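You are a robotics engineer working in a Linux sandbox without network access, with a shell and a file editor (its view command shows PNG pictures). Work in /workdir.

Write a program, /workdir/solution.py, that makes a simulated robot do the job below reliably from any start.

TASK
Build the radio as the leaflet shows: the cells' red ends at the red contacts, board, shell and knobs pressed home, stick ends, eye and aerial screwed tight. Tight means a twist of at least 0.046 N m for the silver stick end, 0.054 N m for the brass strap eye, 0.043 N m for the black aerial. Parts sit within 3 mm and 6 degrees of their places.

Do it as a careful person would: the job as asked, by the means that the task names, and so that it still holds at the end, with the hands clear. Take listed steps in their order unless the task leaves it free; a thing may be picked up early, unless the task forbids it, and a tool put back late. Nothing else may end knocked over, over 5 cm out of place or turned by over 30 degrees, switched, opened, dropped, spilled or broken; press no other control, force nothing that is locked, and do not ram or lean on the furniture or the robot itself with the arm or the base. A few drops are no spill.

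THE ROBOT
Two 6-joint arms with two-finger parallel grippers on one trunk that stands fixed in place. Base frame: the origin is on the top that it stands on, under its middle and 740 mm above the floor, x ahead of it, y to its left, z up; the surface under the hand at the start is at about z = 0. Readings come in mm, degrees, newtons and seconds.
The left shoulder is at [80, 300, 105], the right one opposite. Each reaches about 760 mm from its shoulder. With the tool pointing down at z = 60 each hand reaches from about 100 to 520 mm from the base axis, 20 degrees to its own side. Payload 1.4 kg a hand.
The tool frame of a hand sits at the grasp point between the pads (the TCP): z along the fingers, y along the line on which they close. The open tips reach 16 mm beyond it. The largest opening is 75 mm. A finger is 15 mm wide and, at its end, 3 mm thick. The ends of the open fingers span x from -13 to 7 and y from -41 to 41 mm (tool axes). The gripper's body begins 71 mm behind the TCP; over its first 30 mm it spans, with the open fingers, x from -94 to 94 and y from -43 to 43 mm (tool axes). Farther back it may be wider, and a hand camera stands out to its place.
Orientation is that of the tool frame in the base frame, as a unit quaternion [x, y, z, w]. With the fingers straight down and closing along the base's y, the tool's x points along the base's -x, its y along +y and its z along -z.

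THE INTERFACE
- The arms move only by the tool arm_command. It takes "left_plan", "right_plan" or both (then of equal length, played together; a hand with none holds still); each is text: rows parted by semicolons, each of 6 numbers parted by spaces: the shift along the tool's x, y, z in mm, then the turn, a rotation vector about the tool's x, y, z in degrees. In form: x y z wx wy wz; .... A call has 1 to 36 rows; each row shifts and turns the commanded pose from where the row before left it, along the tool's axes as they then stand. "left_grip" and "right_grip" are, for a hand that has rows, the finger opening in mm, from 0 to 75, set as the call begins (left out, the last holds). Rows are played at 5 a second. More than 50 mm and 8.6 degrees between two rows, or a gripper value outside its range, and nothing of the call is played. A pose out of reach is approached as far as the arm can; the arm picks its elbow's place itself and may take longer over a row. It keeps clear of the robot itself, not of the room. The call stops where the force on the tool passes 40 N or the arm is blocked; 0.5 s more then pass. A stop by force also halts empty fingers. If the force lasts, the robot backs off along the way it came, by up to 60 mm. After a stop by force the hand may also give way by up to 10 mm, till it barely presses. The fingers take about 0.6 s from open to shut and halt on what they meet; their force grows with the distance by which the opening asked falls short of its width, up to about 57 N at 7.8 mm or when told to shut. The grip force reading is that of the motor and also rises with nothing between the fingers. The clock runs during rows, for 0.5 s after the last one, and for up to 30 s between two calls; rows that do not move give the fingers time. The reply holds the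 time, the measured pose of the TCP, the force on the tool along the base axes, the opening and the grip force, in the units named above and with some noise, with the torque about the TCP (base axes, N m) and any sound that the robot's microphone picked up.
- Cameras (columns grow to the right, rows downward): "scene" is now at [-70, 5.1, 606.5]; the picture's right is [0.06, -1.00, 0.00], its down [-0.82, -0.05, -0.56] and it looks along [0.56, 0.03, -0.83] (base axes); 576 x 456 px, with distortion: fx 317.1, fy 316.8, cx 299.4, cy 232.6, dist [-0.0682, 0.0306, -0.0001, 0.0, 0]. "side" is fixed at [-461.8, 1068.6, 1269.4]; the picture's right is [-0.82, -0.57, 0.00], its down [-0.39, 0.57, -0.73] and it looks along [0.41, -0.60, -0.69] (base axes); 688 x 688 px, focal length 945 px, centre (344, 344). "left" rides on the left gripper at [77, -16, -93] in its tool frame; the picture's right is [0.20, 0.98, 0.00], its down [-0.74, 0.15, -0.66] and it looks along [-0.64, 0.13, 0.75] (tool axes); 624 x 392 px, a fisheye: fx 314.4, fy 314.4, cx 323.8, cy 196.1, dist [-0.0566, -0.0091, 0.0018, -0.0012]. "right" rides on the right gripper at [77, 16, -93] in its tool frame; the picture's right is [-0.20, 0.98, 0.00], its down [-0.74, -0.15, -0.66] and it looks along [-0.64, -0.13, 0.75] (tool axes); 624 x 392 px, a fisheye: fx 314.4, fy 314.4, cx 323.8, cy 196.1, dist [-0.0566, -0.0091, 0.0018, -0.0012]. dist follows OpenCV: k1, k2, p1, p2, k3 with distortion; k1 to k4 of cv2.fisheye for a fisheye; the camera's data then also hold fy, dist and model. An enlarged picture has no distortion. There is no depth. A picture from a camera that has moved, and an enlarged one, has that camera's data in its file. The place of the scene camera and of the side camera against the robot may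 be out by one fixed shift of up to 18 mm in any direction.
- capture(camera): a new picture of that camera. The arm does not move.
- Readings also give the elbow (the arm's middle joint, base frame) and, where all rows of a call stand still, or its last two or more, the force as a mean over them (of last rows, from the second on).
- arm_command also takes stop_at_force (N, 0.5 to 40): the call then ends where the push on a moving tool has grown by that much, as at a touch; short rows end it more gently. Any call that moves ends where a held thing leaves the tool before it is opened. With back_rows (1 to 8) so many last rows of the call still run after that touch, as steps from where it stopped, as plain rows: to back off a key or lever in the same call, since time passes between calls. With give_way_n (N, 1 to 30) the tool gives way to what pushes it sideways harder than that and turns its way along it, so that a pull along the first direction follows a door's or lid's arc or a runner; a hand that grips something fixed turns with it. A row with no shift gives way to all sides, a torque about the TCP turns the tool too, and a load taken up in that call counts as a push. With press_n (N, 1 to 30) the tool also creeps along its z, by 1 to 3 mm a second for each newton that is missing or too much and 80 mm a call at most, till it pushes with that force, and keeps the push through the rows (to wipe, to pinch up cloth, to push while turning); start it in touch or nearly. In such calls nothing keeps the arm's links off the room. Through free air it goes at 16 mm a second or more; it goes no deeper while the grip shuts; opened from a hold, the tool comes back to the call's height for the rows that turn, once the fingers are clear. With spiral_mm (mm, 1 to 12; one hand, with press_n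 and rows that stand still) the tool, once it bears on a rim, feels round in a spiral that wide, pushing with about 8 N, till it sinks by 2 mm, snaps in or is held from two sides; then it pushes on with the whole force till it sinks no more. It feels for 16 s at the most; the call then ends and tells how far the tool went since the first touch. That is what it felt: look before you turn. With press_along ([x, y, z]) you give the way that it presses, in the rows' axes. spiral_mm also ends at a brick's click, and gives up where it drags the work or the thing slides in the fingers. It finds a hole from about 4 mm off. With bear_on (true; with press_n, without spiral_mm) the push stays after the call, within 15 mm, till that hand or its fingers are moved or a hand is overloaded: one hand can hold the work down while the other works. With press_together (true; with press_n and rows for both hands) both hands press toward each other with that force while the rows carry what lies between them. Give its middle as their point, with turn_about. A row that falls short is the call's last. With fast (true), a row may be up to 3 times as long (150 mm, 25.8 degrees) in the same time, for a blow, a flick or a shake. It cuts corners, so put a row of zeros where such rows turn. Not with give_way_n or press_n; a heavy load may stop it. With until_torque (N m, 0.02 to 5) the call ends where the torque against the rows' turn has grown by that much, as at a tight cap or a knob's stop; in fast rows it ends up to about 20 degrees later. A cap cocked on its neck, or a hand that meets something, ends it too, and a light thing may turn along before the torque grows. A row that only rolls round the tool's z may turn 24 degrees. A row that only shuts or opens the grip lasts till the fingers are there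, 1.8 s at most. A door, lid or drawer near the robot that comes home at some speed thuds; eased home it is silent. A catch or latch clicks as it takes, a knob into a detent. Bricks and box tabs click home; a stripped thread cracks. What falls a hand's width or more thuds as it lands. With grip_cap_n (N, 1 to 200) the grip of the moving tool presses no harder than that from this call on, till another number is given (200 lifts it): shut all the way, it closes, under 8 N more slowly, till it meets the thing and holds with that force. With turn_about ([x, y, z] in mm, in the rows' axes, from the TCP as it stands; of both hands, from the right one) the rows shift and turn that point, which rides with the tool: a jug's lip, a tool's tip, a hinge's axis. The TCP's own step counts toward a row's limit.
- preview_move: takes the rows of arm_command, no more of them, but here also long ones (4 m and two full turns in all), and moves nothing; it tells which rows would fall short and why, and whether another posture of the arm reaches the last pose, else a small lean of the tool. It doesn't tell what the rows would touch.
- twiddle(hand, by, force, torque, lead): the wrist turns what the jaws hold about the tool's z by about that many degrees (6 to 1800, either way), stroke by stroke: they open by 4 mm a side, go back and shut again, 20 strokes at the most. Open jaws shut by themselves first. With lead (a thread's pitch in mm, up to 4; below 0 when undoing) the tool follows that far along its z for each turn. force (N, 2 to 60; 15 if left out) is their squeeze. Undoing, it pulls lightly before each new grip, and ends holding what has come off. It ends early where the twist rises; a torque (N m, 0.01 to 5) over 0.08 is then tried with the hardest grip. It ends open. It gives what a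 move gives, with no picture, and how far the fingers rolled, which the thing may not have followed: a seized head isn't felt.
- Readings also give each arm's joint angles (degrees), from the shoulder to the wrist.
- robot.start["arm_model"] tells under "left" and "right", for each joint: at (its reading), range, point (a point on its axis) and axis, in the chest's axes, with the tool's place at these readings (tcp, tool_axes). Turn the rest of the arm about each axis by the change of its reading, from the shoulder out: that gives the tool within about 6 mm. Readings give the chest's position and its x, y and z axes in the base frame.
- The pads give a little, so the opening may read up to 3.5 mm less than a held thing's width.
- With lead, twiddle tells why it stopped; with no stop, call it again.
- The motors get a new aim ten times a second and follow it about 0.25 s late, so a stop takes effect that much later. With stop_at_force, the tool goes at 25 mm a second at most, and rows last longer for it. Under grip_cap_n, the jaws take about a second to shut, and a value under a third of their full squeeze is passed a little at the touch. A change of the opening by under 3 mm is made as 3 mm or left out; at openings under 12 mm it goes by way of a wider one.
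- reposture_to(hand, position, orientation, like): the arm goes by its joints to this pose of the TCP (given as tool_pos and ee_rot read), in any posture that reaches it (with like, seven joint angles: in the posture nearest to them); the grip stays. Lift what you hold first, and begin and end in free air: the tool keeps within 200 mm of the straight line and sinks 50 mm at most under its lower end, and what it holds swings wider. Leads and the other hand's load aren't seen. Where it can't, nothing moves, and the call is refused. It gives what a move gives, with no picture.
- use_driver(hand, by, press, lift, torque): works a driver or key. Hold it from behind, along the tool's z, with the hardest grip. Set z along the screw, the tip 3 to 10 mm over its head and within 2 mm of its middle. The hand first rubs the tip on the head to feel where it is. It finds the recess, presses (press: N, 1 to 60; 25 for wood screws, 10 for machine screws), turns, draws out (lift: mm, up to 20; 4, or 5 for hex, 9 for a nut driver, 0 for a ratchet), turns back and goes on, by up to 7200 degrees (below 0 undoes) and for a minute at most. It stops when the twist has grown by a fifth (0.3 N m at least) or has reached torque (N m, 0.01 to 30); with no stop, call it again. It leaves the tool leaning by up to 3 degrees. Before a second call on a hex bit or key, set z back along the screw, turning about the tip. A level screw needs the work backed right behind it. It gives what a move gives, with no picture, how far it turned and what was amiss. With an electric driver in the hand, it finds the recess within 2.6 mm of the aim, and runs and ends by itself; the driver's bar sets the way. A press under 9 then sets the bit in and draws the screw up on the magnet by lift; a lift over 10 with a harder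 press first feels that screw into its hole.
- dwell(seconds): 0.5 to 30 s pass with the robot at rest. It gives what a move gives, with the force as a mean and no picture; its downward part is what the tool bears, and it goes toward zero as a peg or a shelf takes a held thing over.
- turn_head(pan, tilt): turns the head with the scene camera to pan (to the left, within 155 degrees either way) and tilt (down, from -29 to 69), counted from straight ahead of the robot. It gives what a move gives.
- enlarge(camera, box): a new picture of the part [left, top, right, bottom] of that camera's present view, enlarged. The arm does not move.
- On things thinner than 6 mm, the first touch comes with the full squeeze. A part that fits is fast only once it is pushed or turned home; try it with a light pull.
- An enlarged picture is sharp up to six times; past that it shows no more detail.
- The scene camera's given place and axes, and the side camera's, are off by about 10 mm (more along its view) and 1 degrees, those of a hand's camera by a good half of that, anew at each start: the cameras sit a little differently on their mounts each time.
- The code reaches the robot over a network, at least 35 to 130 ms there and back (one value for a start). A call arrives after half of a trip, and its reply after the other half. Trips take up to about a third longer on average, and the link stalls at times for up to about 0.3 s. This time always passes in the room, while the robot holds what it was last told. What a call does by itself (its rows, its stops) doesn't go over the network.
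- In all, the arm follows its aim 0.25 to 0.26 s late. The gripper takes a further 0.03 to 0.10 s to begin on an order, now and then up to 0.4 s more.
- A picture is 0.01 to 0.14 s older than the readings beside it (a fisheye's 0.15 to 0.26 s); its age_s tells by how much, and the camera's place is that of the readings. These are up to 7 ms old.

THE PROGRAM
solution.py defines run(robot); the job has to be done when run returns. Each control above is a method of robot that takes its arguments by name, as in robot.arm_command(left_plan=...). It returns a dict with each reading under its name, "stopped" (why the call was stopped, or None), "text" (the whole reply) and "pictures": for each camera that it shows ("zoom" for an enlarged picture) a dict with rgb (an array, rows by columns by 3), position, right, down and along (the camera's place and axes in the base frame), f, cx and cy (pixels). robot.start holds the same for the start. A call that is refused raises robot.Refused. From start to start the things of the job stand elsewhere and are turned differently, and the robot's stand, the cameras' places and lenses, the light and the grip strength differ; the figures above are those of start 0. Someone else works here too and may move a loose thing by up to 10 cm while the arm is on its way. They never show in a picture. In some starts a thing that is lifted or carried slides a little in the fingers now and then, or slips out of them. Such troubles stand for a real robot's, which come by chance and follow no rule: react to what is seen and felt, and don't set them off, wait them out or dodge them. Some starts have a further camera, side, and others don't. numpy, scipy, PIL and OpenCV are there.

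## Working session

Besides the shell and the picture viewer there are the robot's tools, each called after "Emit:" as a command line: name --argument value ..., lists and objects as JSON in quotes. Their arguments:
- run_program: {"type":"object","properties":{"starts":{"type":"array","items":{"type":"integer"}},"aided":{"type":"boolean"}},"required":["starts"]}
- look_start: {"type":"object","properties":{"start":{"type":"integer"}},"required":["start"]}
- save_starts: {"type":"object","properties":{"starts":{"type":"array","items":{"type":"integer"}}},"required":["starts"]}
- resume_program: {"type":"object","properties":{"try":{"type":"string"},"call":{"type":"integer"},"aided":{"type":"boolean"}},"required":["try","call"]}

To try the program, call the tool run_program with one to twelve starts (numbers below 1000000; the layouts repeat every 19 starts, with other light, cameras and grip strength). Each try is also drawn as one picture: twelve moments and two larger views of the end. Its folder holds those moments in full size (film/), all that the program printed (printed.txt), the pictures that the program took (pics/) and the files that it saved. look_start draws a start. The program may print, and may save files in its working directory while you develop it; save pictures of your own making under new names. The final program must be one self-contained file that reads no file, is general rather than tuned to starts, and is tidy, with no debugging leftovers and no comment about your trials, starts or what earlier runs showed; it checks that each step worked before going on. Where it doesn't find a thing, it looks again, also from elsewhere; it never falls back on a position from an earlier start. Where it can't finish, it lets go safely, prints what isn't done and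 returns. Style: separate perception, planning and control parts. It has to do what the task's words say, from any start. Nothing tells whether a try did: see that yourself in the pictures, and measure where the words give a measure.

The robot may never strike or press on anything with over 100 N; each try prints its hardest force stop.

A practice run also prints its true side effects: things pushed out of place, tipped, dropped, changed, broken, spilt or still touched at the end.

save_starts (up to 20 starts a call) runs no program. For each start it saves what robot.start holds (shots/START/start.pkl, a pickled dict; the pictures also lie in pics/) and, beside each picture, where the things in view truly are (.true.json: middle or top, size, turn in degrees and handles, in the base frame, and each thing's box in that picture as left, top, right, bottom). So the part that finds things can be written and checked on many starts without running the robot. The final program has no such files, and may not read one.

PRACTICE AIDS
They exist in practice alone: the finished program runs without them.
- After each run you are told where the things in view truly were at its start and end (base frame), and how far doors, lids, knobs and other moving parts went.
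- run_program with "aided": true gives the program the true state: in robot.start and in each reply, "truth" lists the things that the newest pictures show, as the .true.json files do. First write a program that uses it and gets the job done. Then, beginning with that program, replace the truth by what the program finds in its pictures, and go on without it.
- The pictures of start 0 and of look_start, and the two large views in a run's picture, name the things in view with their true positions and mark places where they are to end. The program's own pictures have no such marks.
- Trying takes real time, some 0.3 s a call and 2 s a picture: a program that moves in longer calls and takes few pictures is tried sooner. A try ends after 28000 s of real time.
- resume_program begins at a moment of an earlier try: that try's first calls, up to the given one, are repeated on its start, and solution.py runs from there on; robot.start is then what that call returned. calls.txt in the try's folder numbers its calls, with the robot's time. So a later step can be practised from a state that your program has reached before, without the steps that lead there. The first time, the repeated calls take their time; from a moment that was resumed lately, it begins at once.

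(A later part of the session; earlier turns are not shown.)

```bash
cd /workdir; cat > dev/tr.sh <<'EOF'
#!/bin/bash
# tr.sh RUNDIR FROM TO [all]
awk -v a=$2 -v b=$3 '{n=substr($0,2,4)+0} n>=a && n<=b' runs/$1/trace.txt | grep -v "\] *park$" | { if [ -z "$4" ]; then grep -v " \. . arm_com [0-9]*  \[[^]]*\] F \[[^]]*\] w [0-9.]* [-0-9.]* *$" | grep -v "{'[a-z]*_grip': [0-9.]*} \[[^]]*\] F \[[^]]*\] w [0-9.]* [-0-9.]* *$"; else cat; fi; } | sed 's/np.float64//; s/array//; s/  */ /g' | cut -c1-${W:-230}
EOF
chmod +x dev/tr.sh; grep -n "line_up front" runs/018_start2/trace.txt | head -1; W=330 dev/tr.sh 018_start2 262 400
```

```text
395:[ 256  512.7] line_up front shell 0
[ 262 525.0] . l arm_com 1 {'grip_cap_n': 30.0, 'left_grip': 0.0} [182.92 463.47 41.78] F [0.2, 1.1, -0.2] w 36.7 28.3 stops so far: 1, the hardest at 40 N
[ 263 526.4] . l arm_com 4 [181.77 462.35 62.7 ] F [-0.2, 0.6, -3.0] w 36.7 28.4 stops so far: 1, the hardest at 40 N
[ 263 526.4] insert 0
[ 263 526.4] aim 0
[ 264 530.6] . l arm_com 17 [201.85 138.18 92.8 ] F [0.0, -0.3, -0.4] w 36.7 28.3 stops so far: 1, the hardest at 40 N
[ 265 530.6] held front shell 0.68 moved [-2.77 -0.2 -0.3 ] [-0.07 -0.47 0.16] vs truth [0. 0.4 0.1]
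[ 265 530.6] radio seen off by [0. 0. 0.] [0. 0. 0.]
[ 266 532.7] . l arm_com 5 [201.45 140.75 78.03] F [-1.3, -0.8, -1.3] w 36.7 28.6 stops so far: 1, the hardest at 40 N
[ 267 532.7] held front shell 0.68 moved [ 0.05 -0.03 -0.12] [ 0.06 -0.13 -0.04] vs truth [0.6 0.8 0.4]
[ 267 532.7] radio seen off by [0. 0. 0.] [0. 0. 0.]
[ 268 534.6] . l arm_com 4 [202.62 141.38 73.45] F [-1.5, 0.3, -0.8] w 36.7 28.0 stops so far: 1, the hardest at 40 N
[ 269 536.6] . l arm_com 7 [203.48 140.91 74.37] F [0.5, -0.3, -0.3] w 36.7 27.9 stops so far: 1, the hardest at 40 N
[ 270 538.6] . l arm_com 7 [201.67 139.58 73.5 ] F [1.2, 0.4, 0.1] w 36.7 28.3 stops so far: 1, the hardest at 40 N
[ 271 540.5] . l arm_com 7 [202.39 140.58 73.75] F [0.9, 0.0, -0.4] w 36.7 28.3 stops so far: 1, the hardest at 40 N
[ 272 542.8] . l arm_com 8 {'stop_at_force': 8} [202.28 139.97 56.58] F [0.1, 0.3, 1.8] w 36.7 28.1 stops so far: 1, the hardest at 40 N
[ 272 542.8] gap -1.0 [ 0.03 -0.57]
[ 273 543.7] . l arm_com 1 {'left_grip': 42.5} [202.18 140.48 56.36] F [-0.7, 1.3, 2.5] w 42.8 0.1 stops so far: 1, the hardest at 40 N
[ 274 545.5] . l arm_com 6 [203.37 138.43 100.89] F [0.2, -0.1, -0.8] w 42.8 0.1 stops so far: 1, the hardest at 40 N
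[ 275 545.5] radio seen off by [0. 0. 0.] [0. 0. 0.]
[ 275 545.5] check front shell (([-0.53, -0.71, 2.34, -0.22, -0.46, 0. ]), (0.8859787455434917)) seat vs truth [ 0. -0. -1.5]
[ 276 548.0] . l arm_com 7 {'left_grip': 0.0} [275.24 138.94 91.21] F [-1.0, 1.1, -0.3] w 0.0 0.0 stops so far: 1, the hardest at 40 N
[ 277 549.8] . l arm_com 6 [276.52 137.69 69.07] F [-0.7, 1.1, -0.1] w 0.0 0.1 stops so far: 1, the hardest at 40 N
[ 278 551.4] . l arm_com 5 {'press_n': 10} [276.89 138.04 61.59] F [-1.4, 2.0, 9.2] w 0.0 0.1 stops so far: 1, the hardest at 40 N
[ 279 553.0] . l arm_com 5 {'press_n': 20} [276.5 138.15 60.09] F [0.2, -2.1, 18.2] w 0.0 0.0 heard: snap | stops so far: 1, the hardest at 40 N
[ 280 555.6] . l arm_com 10 {'press_n': 30} [274.65 139.97 55.47] F [-0.4, -4.4, 30.2] w 0.0 0.0 stops so far: 1, the hardest at 40 N
[ 281 557.4] . l arm_com 6 [278.95 136.55 94.4 ] F [0.1, -0.6, -0.7] w 0.0 0.1 stops so far: 1, the hardest at 40 N
[ 282 557.4] radio seen off by [0. 0. 0.] [0. 0. 0.]
[ 282 557.4] check front shell (([-1.43, -0.19, 0.41, -0.18, 0.02, 0.2 ]), (0.8669319022731499)) seat vs truth [ 0. -0. -0.5]
[ 282 557.4] line_up strap eye 0
[ 282 557.4] leg left slant 45 last False cost 24.5 take [374. 307. 27.] put [213. 477. 29.] q [ 14. 21. 108. 64. 134. 102.]
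[ 283 567.9] . l arm_com 33 {'left_grip': 40.0} [370.88 273.01 61.26] F [0.1, -0.2, 1.1] w 40.1 0.1 stops so far: 1, the hardest at 40 N
[ 284 567.9] saw strap eye 0.6 [374.3 308.5 15.3] up [-0.17 0.98 0.03] vs truth [-0.3 -0.8 -0.7]
[ 284 567.9] leg left slant 52 last False cost 24.7 take [371. 309. 28.] put [210. 476. 27.] q [ -3. -6. 139. 13. 86. -10.]
[ 285 576.8] . l arm_com 16 {'left_grip': 40.0} [345.24 312.15 61.98] F [1.5, -0.1, 0.0] w 40.1 0.0 stops so far: 1, the hardest at 40 N
[ 286 576.8] saw strap eye 0.61 [373.1 310.1 16.9] up [ 0.39 -0.92 0.08] vs truth [-1.5 0.7 0.9]
[ 286 576.8] leg left slant 45 last False cost 18.8 take [370. 310. 28.] put [330. 339. 27.] q [ -3. -9. 143. 7. 87. -8.]
[ 286 576.8] take strap eye
[ 287 581.5] . l arm_com 6 {'left_grip': 26.0} [354.66 311.16 47.12] F [0.1, -0.3, -0.5] w 25.8 0.1 stops so far: 1, the hardest at 40 N
[ 288 583.3] . l arm_com 6 [367.13 309.87 30.58] F [-0.8, 0.4, -0.1] w 25.8 0.0 stops so far: 1, the hardest at 40 N
[ 289 584.7] . l arm_com 4 [370.95 309.33 27.01] F [-0.4, 0.7, 1.3] w 25.8 0.2 stops so far: 1, the hardest at 40 N
[ 290 586.7] . l arm_com 7 [368.79 311.05 27.59] F [-0.6, -0.8, 0.7] w 25.8 0.0 stops so far: 1, the hardest at 40 N
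[ 291 587.9] . l arm_com 1 {'grip_cap_n': 30.0, 'left_grip': 0.0} [368.71 311.15 26.49] F [-3.2, -1.9, 2.0] w 15.0 28.1 stops so far: 1, the hardest at 40 N
[ 292 589.3] . l arm_com 4 [369.86 311.26 48.06] F [0.3, -0.5, -2.1] w 15.0 28.6 stops so far: 1, the hardest at 40 N
[ 292 589.3] set_down
[ 293 594.8] . l arm_com 24 [327.48 338.92 50.75] F [-0.3, -0.1, 1.4] w 15.0 27.7 stops so far: 1, the hardest at 40 N
[ 294 594.8] held strap eye 0.24 moved [-1.08 0.09 0.04] [-0.59 -0.06 0.15] vs truth [0.3 0.3 1.3]
[ 295 596.9] . l arm_com 6 [330.25 340.78 32.26] F [-0.3, -0.5, 1.8] w 15.0 28.1 stops so far: 1, the hardest at 40 N
[ 296 598.2] . l arm_com 4 [330.46 338.97 29.75] F [-2.0, 1.2, 2.8] w 15.0 28.1 stops so far: 1, the hardest at 40 N
[ 297 599.2] . l arm_com 1 {'left_grip': 21.0} [330.56 339.17 29.13] F [-2.8, -0.6, 0.6] w 20.7 0.1 stops so far: 1, the hardest at 40 N
[ 298 601.0] . l arm_com 6 {'left_grip': 26.0} [332.35 364.39 65.07] F [0.8, -1.0, 0.3] w 25.8 0.0 stops so far: 1, the hardest at 40 N
[ 298 601.0] line_up strap eye 0
[ 298 601.0] leg left slant 0 last True cost 1.0 take [330. 330. 27.] put [250. 137. 64.] q [ -6. 16. 111. 56. 91. -2.]
[ 299 604.6] . l arm_com 14 {'left_grip': 40.0} [328.55 328.39 71.22] F [2.4, 0.7, 0.3] w 39.8 0.1 stops so far: 1, the hardest at 40 N
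[ 300 604.6] saw strap eye 0.58 [331.1 334.1 20.6] up [-0. 0.02 1. ] vs truth [-0.7 -0.6 -0.4]
[ 300 604.6] leg left slant 0 last True cost -2.3 take [331. 334. 27.] put [250. 137. 64.] q [ -6. 16. 110. 56. 92. -7.]
[ 300 604.6] take strap eye
[ 301 607.7] . l arm_com 6 {'left_grip': 26.0} [331.85 335.1 51.56] F [1.4, -0.2, 1.8] w 25.8 0.1 stops so far: 1, the hardest at 40 N
[ 302 609.5] . l arm_com 6 [331.38 334.06 31.21] F [-1.0, 1.3, 1.5] w 25.8 0.1 stops so far: 1, the hardest at 40 N
[ 303 610.9] . l arm_com 4 [329.94 334.77 27.67] F [-0.8, 0.0, 1.5] w 25.8 0.0 stops so far: 1, the hardest at 40 N
[ 304 612.9] . l arm_com 7 [332.12 333.65 26.47] F [0.0, 0.3, 1.3] w 25.8 0.1 stops so far: 1, the hardest at 40 N
[ 305 614.0] . l arm_com 1 {'grip_cap_n': 30.0, 'left_grip': 0.0} [332.03 333.45 26.37] F [2.0, 0.3, 2.2] w 15.0 28.2 stops so far: 1, the hardest at 40 N
[ 306 615.4] . l arm_com 4 [331.39 333.58 46.42] F [0.9, 0.3, -0.9] w 15.0 28.7 stops so far: 1, the hardest at 40 N
[ 306 615.4] insert 0
[ 306 615.4] aim 0
[ 307 619.0] . l arm_com 14 [249.38 136.65 94.54] F [1.0, -0.4, 0.4] w 15.0 29.2 stops so far: 1, the hardest at 40 N
[ 308 619.0] held strap eye 0.6 moved [-0.5 -0.08 0.04] [ 0.19 -0. 0.11] vs truth [-1. -0. 0.4]
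[ 308 619.0] radio seen off by [-0.85 -0.03 0.28] [ 0. 0.11 -0. ]
[ 309 621.3] . l arm_com 6 [250.45 137.04 78.36] F [-0.2, 0.0, -0.3] w 15.0 28.9 stops so far: 1, the hardest at 40 N
[ 310 621.3] held strap eye 0.61 moved [-0.02 0.01 0.07] [0.16 0.02 0.1 ] vs truth [0. 0.3 0.1]
[ 310 621.3] radio seen off by [-0.12 0.74 0.02] [-0.11 0.07 0.23]
[ 311 623.1] . l arm_com 4 [251.85 138.3 72.09] F [1.7, -1.4, 0.7] w 15.0 28.3 stops so far: 1, the hardest at 40 N
[ 312 625.2] . l arm_com 7 [250.33 137.89 73.18] F [-1.6, 0.6, -0.2] w 15.0 28.7 stops so far: 1, the hardest at 40 N
[ 313 627.1] . l arm_com 6 {'stop_at_force': 8} [250.99 137.43 66.85] F [0.1, 0.1, 2.1] w 14.6 28.2 stopped in row 6 (left hand): the force on the tool changed by as much as was asked; the commanded pose now lies on the row's line, as far along as the tool got stops so far: 1, the hardest at 40 N | stopped in row 6 (left hand): 
[ 313 627.1] gap 3.6 [ 0.48 -0.44]
[ 314 628.7] . l arm_com 5 {'press_n': 5} [250.79 137.13 66.65] F [1.0, -1.0, 4.8] w 14.6 28.0 stops so far: 1, the hardest at 40 N
[ 315 628.7] held strap eye 0.69 moved [0.04 0.08 0.07] [0.24 0.07 0.07] vs truth [-0.8 -0.8 0.4]
[ 316 697.0] . l twiddle 2 {'hand': 'left', 'by': 720, 'force': 20, 'torque': 0.1, 'lead': 0.8} [248.05 137.01 66.53] F [-0.8, -0.4, 0.4] w 44.9 0.2 stops so far: 1, the hardest at 40 N | fingers rolled: 720.0 | strokes: 6
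[ 316 697.0] gap 3.3 [-2.46 -0.85]
[ 318 743.4] . l twiddle 2 {'hand': 'left', 'by': 720, 'force': 20, 'torque': 0.1, 'lead': 0.8} [250.72 137.8 67.52] F [0.5, 0.1, 0.3] w 44.9 0.1 the twist at the wrist rose to the torque asked for stops so far: 1, the hardest at 40 N | fingers rolled: 346.0 | strokes: 5 | stopped: the twist at the wrist rose to the torque asked
[ 318 743.4] gap 4.3 [ 0.21 -0.07]
[ 320 744.9] . l arm_com 1 {'left_grip': 21.0} [250.23 137.3 67.22] F [0.0, 0.9, -0.1] w 20.7 0.0 stops so far: 1, the hardest at 40 N
[ 321 746.6] . l arm_com 6 [250.67 136.78 111.45] F [0.3, 0.9, -0.6] w 20.7 0.1 stops so far: 1, the hardest at 40 N
[ 322 746.6] radio seen off by [-1.47 -0.28 0.26] [-0.04 -0.02 -0.12]
[ 322 746.6] check strap eye (([-0.05, -0.07, 1.27, 1.05, -0.79, -0.18]), (0.629371717678252)) seat vs truth [ 1. -1. -0.8]
[ 322 746.6] line_up knob 0
[ 322 746.6] leg left slant 0 last True cost 2.6 take [213. 255. 28.] put [317. 181. 66.] q [ 1. -21. 144. 59. 91. 86.]
[ 323 751.6] . l arm_com 18 {'left_grip': 41.0} [212.78 255.48 73.59] F [1.3, -1.5, 0.5] w 40.8 0.0 stops so far: 1, the hardest at 40 N
[ 324 751.6] saw knob 0.57 [213.7 254.8 16. ] up [ 0. -0. 1.] vs truth [ 0.5 0.2 -0. ]
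[ 324 751.6] leg left slant 0 last True cost -0.9 take [214. 255. 28.] put [317. 181. 66.] q [ 1. -21. 144. 59. 91. 87.]
[ 324 751.6] take knob
[ 325 754.3] . l arm_com 6 {'left_grip': 27.0} [212.2 254.24 52.99] F [1.4, -0.2, 0.9] w 26.9 0.0 stops so far: 1, the hardest at 40 N
[ 326 756.1] . l arm_com 6 [214.55 254.32 31.72] F [0.5, 0.2, 0.6] w 26.9 0.1 stops so far: 1, the hardest at 40 N
[ 327 757.3] . l arm_com 3 [213.91 255.35 28.03] F [0.4, -0.2, 1.0] w 26.9 0.1 stops so far: 1, the hardest at 40 N
[ 328 758.5] . l arm_com 1 {'grip_cap_n': 30.0, 'left_grip': 0.0} [214.33 256.13 27.13] F [0.2, 0.6, 0.7] w 16.0 26.4 stops so far: 1, the hardest at 40 N
[ 329 759.9] . l arm_com 4 [215.45 256.25 49.18] F [0.0, 0.7, -2.1] w 16.0 26.9 stops so far: 1, the hardest at 40 N
[ 329 759.9] insert 0
[ 329 759.9] aim 0
[ 330 765.7] . l arm_com 26 [314.35 179.81 97.53] F [-1.3, 2.0, -1.1] w 16.0 26.6 stops so far: 1, the hardest at 40 N
[ 331 765.7] held knob 0.82 moved [-0.58 0.39 0.02] [ 0.19 -0.14 -0. ] vs truth [ 0.6 -1.6 -1.8]
[ 331 765.7] radio seen off by [-0.87 0.16 0.18] [-0.05 0.17 -0.16]
[ 332 768.0] . l arm_com 6 [316.95 180.7 82.7 ] F [-0.2, -0.8, 0.0] w 16.0 26.5 stops so far: 1, the hardest at 40 N
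[ 333 768.0] held knob 0.83 moved [-0.06 0.04 0.03] [ 0.09 -0.08 0. ] vs truth [ 1. -0.1 -2.6]
[ 333 768.0] radio seen off by [-0.62 1.52 -0.04] [0.1 0.1 0.11]
[ 334 769.9] . l arm_com 4 [315.21 182.03 76.52] F [2.5, -1.4, 0.1] w 16.0 26.9 stops so far: 1, the hardest at 40 N
[ 335 771.3] . l arm_com 6 {'stop_at_force': 8} [314.43 183.15 73.53] F [-2.0, 0.6, 0.6] w 16.0 27.0 stopped in row 4 (left hand): the force on the tool changed by as much as was asked; the commanded pose now lies on the row's line, as far along as the tool got stops so far: 1, the hardest at 40 N | stopped in row 4 (left hand):
[ 335 771.3] gap 7.2 [-1.02 0.92]
[ 336 788.4] . l arm_com 5 {'press_n': 10, 'spiral_mm': 3} [313.92 181.64 72.49] F [0.3, -0.6, 10.2] w 16.0 26.2 the left tool went since the first touch: [0.3, 0.0, -0.1] | stops so far: 1, the hardest at 40 N
[ 336 788.4] gap 6.1
[ 337 791.0] . l arm_com 10 {'press_n': 25} [311.47 187.16 59.36] F [-0.2, 0.9, 20.9] w 16.3 27.0 stops so far: 1, the hardest at 40 N
[ 338 792.3] . l arm_com 1 {'left_grip': 22.0} [313.44 187.85 59.54] F [1.3, 0.1, 21.5] w 22.1 0.0 stops so far: 1, the hardest at 40 N
[ 339 794.1] . l arm_com 6 [322.65 177.21 93.26] F [0.6, -0.3, -0.9] w 22.1 0.1 stops so far: 1, the hardest at 40 N
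[ 339 794.1] SETBACK insert the left arm stopped short: out of reach
[ 339 794.1] survey
[ 340 800.8] . l arm_com 30 [331.01 357.24 451.97] F [1.1, 0.1, 1.1] w 22.1 0.0 stops so far: 1, the hardest at 40 N
[ 341 800.8] line_up knob 1
[ 341 800.8] leg left slant 0 last True cost 1.4 take [246. 313. 28.] put [316. 93. 66.] q [ -5. -2. 130. 54. 91. 3.]
[ 342 805.9] . l arm_com 21 {'left_grip': 41.0} [247.62 312.08 74.31] F [-0.6, -0.2, 0.1] w 41.1 0.0 stops so far: 1, the hardest at 40 N
[ 343 805.9] saw knob 0.75 [245. 313.1 15.9] up [0. 0. 1.] vs truth [-0.6 -0.3 -0.1]
[ 343 805.9] leg left slant 0 last True cost -2.1 take [245. 313. 28.] put [316. 93. 66.] q [ -6. -3. 131. 54. 91. 6.]
[ 343 805.9] take knob
[ 344 808.1] . l arm_com 6 {'left_grip': 27.0} [244.04 311.51 51.94] F [0.1, 0.2, 0.8] w 27.2 0.1 stops so far: 1, the hardest at 40 N
[ 345 810.0] . l arm_com 6 [244.99 312.91 31.43] F [2.4, -0.5, 0.8] w 27.2 0.1 stops so far: 1, the hardest at 40 N
[ 346 811.1] . l arm_com 3 [244.64 313.52 28.15] F [0.1, -1.0, 1.1] w 27.2 0.0 stops so far: 1, the hardest at 40 N
[ 347 812.5] . l arm_com 1 {'grip_cap_n': 30.0, 'left_grip': 0.0} [244.95 314.02 27.74] F [0.8, -0.4, -0.7] w 16.0 26.2 stops so far: 1, the hardest at 40 N
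[ 348 813.9] . l arm_com 4 [244.82 314.15 48.87] F [0.2, -0.4, -1.3] w 16.0 26.5 stops so far: 1, the hardest at 40 N
[ 348 813.9] insert 1
[ 348 813.9] aim 1
[ 349 817.1] . l arm_com 13 [314.91 93.75 98.71] F [0.5, 0.3, 1.4] w 16.0 26.7 stops so far: 1, the hardest at 40 N
[ 350 817.1] held knob 0.81 moved [-1.45 0.31 0.07] [-0.06 0.03 0. ] vs truth [ 0.1 0.5 -1.8]
[ 350 817.1] radio seen off by [-0.64 -0.26 0.1 ] [ 0.1 -0.05 -0.11]
[ 351 819.3] . l arm_com 6 [314.67 90.63 81.89] F [0.9, -0.2, 0.9] w 16.0 26.6 stops so far: 1, the hardest at 40 N
[ 352 819.3] held knob 0.84 moved [-0.1 0.06 0.15] [-0.02 0.03 0. ] vs truth [-0. 0.2 -1.5]
[ 352 819.3] radio seen off by [-0.86 -0.66 0.25] [ 0.02 -0.07 -0.1 ]
[ 353 821.1] . l arm_com 4 [314.74 90.44 77.3 ] F [-0.7, 0.7, 0.2] w 16.0 26.0 stops so far: 1, the hardest at 40 N
[ 354 822.5] . l arm_com 6 {'stop_at_force': 8} [314.55 90.7 73.98] F [-0.9, 0.8, 0.5] w 16.0 26.8 stopped in row 4 (left hand): the force on the tool changed by as much as was asked; the commanded pose now lies on the row's line, as far along as the tool got stops so far: 1, the hardest at 40 N | stopped in row 4 (left hand): t
[ 354 822.5] gap 7.0 [0.11 0.22]
[ 355 831.4] . l arm_com 5 {'press_n': 10, 'spiral_mm': 3} [314.85 92.71 64.89] F [0.7, -0.4, 1.6] w 16.0 26.0 stopped in row 5 (left hand): it sank and bears again, or is held from two sides; the commanded pose is now the measured one the left tool went since the first touch: [-0.2, 1.5, -9.0] | heard: snap | stops so far: 1, t
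[ 355 831.4] gap -2.1
[ 356 833.9] . l arm_com 10 {'press_n': 25} [312.42 92.31 58.15] F [0.2, 5.0, 25.3] w 16.0 26.9 stops so far: 1, the hardest at 40 N
[ 357 834.9] . l arm_com 1 {'left_grip': 22.0} [314.49 91.33 58.11] F [2.5, 4.0, 24.9] w 21.8 0.1 stops so far: 1, the hardest at 40 N
[ 358 836.7] . l arm_com 6 [314.13 96.2 91.54] F [0.3, 0.1, -0.2] w 22.1 0.1 stops so far: 1, the hardest at 40 N
[ 359 836.7] radio seen off by [-0.12 -0.31 0.39] [ 0.24 0.06 -0.25]
[ 359 836.7] check knob (([ 0.05, 0.02, 0.01, 0.04, 0.12, -0. ]), (0.8079720827298762)) seat vs truth [ 1. -0. 0.3]
[ 359 836.7] line_up stick end 0
[ 359 836.7] leg right slant 90 last False cost 50.2 take [ 328. -199. 26.] put [ 202. -109. 26.] q [ 12. 8. 119. 51. 89. 81.]
[ 360 845.7] . l arm_com 27 [330.89 357.71 451.35] F [0.2, -1.0, -0.1] w 22.1 0.0 stops so far: 1, the hardest at 40 N
[ 361 849.6] . r arm_com 16 {'right_grip': 36.0} [ 329.54 -200.76 72.81] F [-2.1, 0.0, 0.4] w 37.1 0.1 stops so far: 1, the hardest at 40 N
[ 362 849.6] saw stick end 0.68 [ 326.9 -198.3 14.1] up [ 1. -0. 0.] vs truth [0.4 0. 0.1]
[ 362 849.6] leg right slant 90 last False cost 43.0 take [ 329. -199. 27.] put [ 202. -109. 26.] q [ 15. 14. 113. 52. 89. 45.]
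[ 363 854.5] . r arm_com 7 {'right_grip': 36.0} [ 328.51 -198.94 72.06] F [-2.8, -0.9, -1.1] w 37.1 0.0 stops so far: 1, the hardest at 40 N
[ 364 854.5] saw stick end 0.78 [ 327.5 -198.5 14.4] up [ 1. -0. 0.] vs truth [ 0.9 -0.2 0.4]
[ 364 854.5] leg right slant 90 last False cost 42.5 take [ 329. -199. 27.] put [ 202. -109. 26.] q [ 15. 14. 112. 52. 89. 44.]
[ 364 854.5] take stick end
[ 365 859.1] . r arm_com 6 {'right_grip': 22.0} [ 327.92 -199.08 51.21] F [-0.3, -0.5, 1.0] w 22.1 0.1 stops so far: 1, the hardest at 40 N
[ 366 861.1] . r arm_com 6 [ 329.81 -199.39 30.66] F [-0.7, -0.2, 0.5] w 22.1 0.0 stops so far: 1, the hardest at 40 N
[ 367 862.3] . r arm_com 3 [ 329.17 -198.36 27.48] F [0.3, 0.3, 1.1] w 22.1 0.0 stops so far: 1, the hardest at 40 N
[ 368 863.7] . r arm_com 1 {'grip_cap_n': 30.0, 'right_grip': 0.0} [ 329.47 -199.04 26.42] F [-0.3, -0.6, 0.0] w 10.9 26.4 stops so far: 1, the hardest at 40 N
[ 369 865.1] . r arm_com 4 [ 329.96 -199.1 45.9 ] F [-0.2, 0.9, -2.1] w 10.9 27.0 stops so far: 1, the hardest at 40 N
[ 369 865.1] set_down
[ 370 868.8] . r arm_com 15 [ 199.54 -111.6 51.19] F [-0.4, -0.7, 0.3] w 10.9 26.3 stops so far: 1, the hardest at 40 N
[ 371 868.8] held stick end 0.56 moved [-0.15 -0.12 -0.43] [-0.12 0.28 0. ] vs truth [ 0.3 0.5 -1.4]
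[ 372 870.8] . r arm_com 6 [ 201.96 -107.11 29.93] F [-0.1, -0.4, 1.5] w 10.9 26.6 stops so far: 1, the hardest at 40 N
[ 373 872.0] . r arm_com 3 [ 201.48 -108.31 26.97] F [0.4, -0.9, 1.1] w 10.9 26.7 stops so far: 1, the hardest at 40 N
[ 374 872.9] . r arm_com 1 {'right_grip': 17.0} [ 200.79 -108.91 25.77] F [-0.5, -0.4, 0.1] w 17.0 0.0 stops so far: 1, the hardest at 40 N
[ 375 874.7] . r arm_com 6 {'right_grip': 22.0} [ 201.72 -107.81 69.59] F [0.4, 0.6, -1.3] w 22.1 0.0 stops so far: 1, the hardest at 40 N
[ 375 874.7] line_up stick end 0
[ 375 874.7] leg left slant 52 last False cost 27.9 take [ 210. -102. 27.] put [350. 357. 33.] q [50. 38. 92. 52. 52. 87.]
[ 376 883.9] . r arm_com 28 [ 341.59 -263.61 429.83] F [-0.5, 1.8, -0.2] w 22.1 0.1 stops so far: 1, the hardest at 40 N
[ 377 889.6] . l arm_com 25 {'left_grip': 36.0} [235.97 -85.88 66.14] F [-0.2, -0.6, 1.8] w 36.0 0.0 stops so far: 1, the hardest at 40 N
[ 378 889.6] saw stick end 0.6 [ 201. -110.4 13.2] up [ 1. 0. -0.] vs truth [ 1.8 -0.1 -0.8]
[ 378 889.6] leg left slant 52 last False cost 28.4 take [ 210. -103. 26.] put [350. 357. 33.] q [50. 38. 92. 51. 52. 88.]
[ 378 889.6] take stick end
[ 379 894.2] . l arm_com 7 {'left_grip': 22.0} [219.95 -94.09 45.01] F [-0.5, -0.2, 1.6] w 22.1 0.0 stops so far: 1, the hardest at 40 N
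[ 380 896.0] . l arm_com 6 [ 211.79 -101.05 29.07] F [0.8, 1.1, 0.7] w 22.1 0.0 stops so far: 1, the hardest at 40 N
[ 381 897.4] . l arm_com 4 [ 210.3 -102.81 25.36] F [-0.6, 1.8, 0.1] w 22.1 0.1 stops so far: 1, the hardest at 40 N
[ 382 898.6] . l arm_com 1 {'grip_cap_n': 30.0, 'left_grip': 0.0} [ 210. -103.21 25.31] F [2.2, -0.9, 0.9] w 10.5 28.8 stops so far: 1, the hardest at 40 N
[ 383 900.0] . l arm_com 4 [ 209.73 -103.39 46.55] F [-1.2, 0.5, -0.7] w 10.5 29.0 stops so far: 1, the hardest at 40 N
[ 383 900.0] set_down
[ 384 905.3] . l arm_com 23 [347.71 356.06 53.98] F [-0.9, 0.4, 1.3] w 10.5 29.0 stops so far: 1, the hardest at 40 N
[ 385 905.3] held stick end 0.76 moved [2.22 0.38 0.48] [-0.07 -0.45 -0. ] vs truth [-1. -0.2 -0.3]
[ 386 907.3] . l arm_com 6 [349.36 358.03 38.67] F [-0.9, 0.3, 1.1] w 10.5 29.7 stops so far: 1, the hardest at 40 N
[ 387 908.7] . l arm_com 4 [349.81 358.32 34.59] F [-4.1, -0.4, 5.6] w 10.5 28.7 stops so far: 1, the hardest at 40 N
[ 388 909.6] . l arm_com 1 {'left_grip': 17.0} [349.92 358.42 34.19] F [-2.2, -0.7, 0.3] w 16.7 0.0 stops so far: 1, the hardest at 40 N
[ 389 911.4] . l arm_com 6 {'left_grip': 22.0} [320.76 349.49 68.12] F [0.3, 1.1, -1.1] w 21.8 0.0 stops so far: 1, the hardest at 40 N
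[ 389 911.4] line_up stick end 0
[ 389 911.4] leg left slant 0 last True cost 3.0 take [358. 361. 30.] put [266. 191. 71.] q [-12. 22. 101. 59. 91. 0.]
[ 390 913.7] . l arm_com 8 {'left_grip': 36.0} [358.14 362.02 75.17] F [-2.9, -1.5, -0.9] w 35.7 0.0 stops so far: 1, the hardest at 40 N
[ 391 913.7] saw stick end 0.36 [355.6 360.5 18.1] up [-0.01 -0.01 1. ] vs truth [-1.4 -0. 0.1]
[ 391 913.7] leg left slant 0 last True cost 2.0 take [356. 361. 30.] put [266. 191. 71.] q [-14. 22. 102. 59. 91. 15.]
[ 392 915.9] . l arm_com 5 {'left_grip': 36.0} [356.49 360.96 74.96] F [-0.6, -0.1, 0.8] w 35.7 0.0 stops so far: 1, the hardest at 40 N
[ 393 915.9] saw stick end 0.36 [355.7 360.3 18.1] up [-0.01 -0.01 1. ] vs truth [-1.3 -0.3 0.1]
[ 393 915.9] leg left slant 0 last True cost -0.5 take [356. 360. 30.] put [266. 191. 71.] q [-14. 22. 102. 59. 91. 13.]
[ 393 915.9] take stick end
[ 394 918.3] . l arm_com 6 {'left_grip': 22.0} [355.94 360.48 55.11] F [0.0, 0.0, 0.9] w 21.8 0.0 stops so far: 1, the hardest at 40 N
[ 395 920.1] . l arm_com 6 [355.41 360.68 33.82] F [-0.5, -0.1, 0.0] w 21.8 0.1 stops so far: 1, the hardest at 40 N
[ 396 921.3] . l arm_com 3 [356.02 360.46 30.34] F [0.6, -0.2, 0.1] w 21.8 0.1 stops so far: 1, the hardest at 40 N
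[ 397 922.5] . l arm_com 1 {'grip_cap_n': 30.0, 'left_grip': 0.0} [355.73 360.57 29.85] F [1.3, 0.2, 1.8] w 10.9 27.1 stops so far: 1, the hardest at 40 N
[ 398 923.9] . l arm_com 4 [356.3 360.02 49.71] F [0.2, -0.4, -1.7] w 10.9 27.7 stops so far: 1, the hardest at 40 N
[ 398 923.9] insert 0
[ 398 923.9] aim 0
[ 399 927.5] . l arm_com 15 [265.45 191.37 102.77] F [2.5, -0.8, 0.1] w 10.9 27.1 stops so far: 1, the hardest at 40 N
[ 400 927.5] held stick end 0.61 moved [-0.47 0.12 0.07] [-0.12 0.02 0. ] vs truth [-0.6 0.1 -0.2]
[ 400 927.5] radio seen off by [-0.95 0.42 -0.19] [-0.25 -0.01 -0.16]
```

```bash
cd /workdir && wc -l src/*.py dev/*.py && ls runs | tail -20
```

```text
   107 src/a_geometry.py
   166 src/b_shape.py
   238 src/c_parts.py
    77 src/d_camera.py
   119 src/e_fit.py
   244 src/f_find.py
    85 src/g_map.py
    95 src/h_arms.py
    86 src/i_calibration.py
   352 src/k_plan.py
   178 src/m_rig.py
   270 src/n_skills.py
    27 src/o_job.py
    11 dev/aid.py
     9 dev/build.py
    23 dev/cam.py
    28 dev/e1.py
    45 dev/e2.py
    19 dev/e3.py
    33 dev/e4.py
    20 dev/e5.py
    45 dev/exp_base.py
    71 dev/harness.py
    53 dev/hooks.py
    38 dev/kin.py
    73 dev/lib.py
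    56 dev/pm.py
    11 dev/show.py
    18 dev/truth.py
    16 dev/views.py
    18 dev/x1.py
    19 dev/x2.py
    15 dev/x3.py
  2665 total
009_start33
009_start36
009_start45
010_start4
011_start11
011_start4
012_start11
012_start13
012_start4
012_start5
013_start0
013_start11
014_start0
014_start11
015_start0
016_start0
017_start0
018_start17
018_start2
018_start8
```

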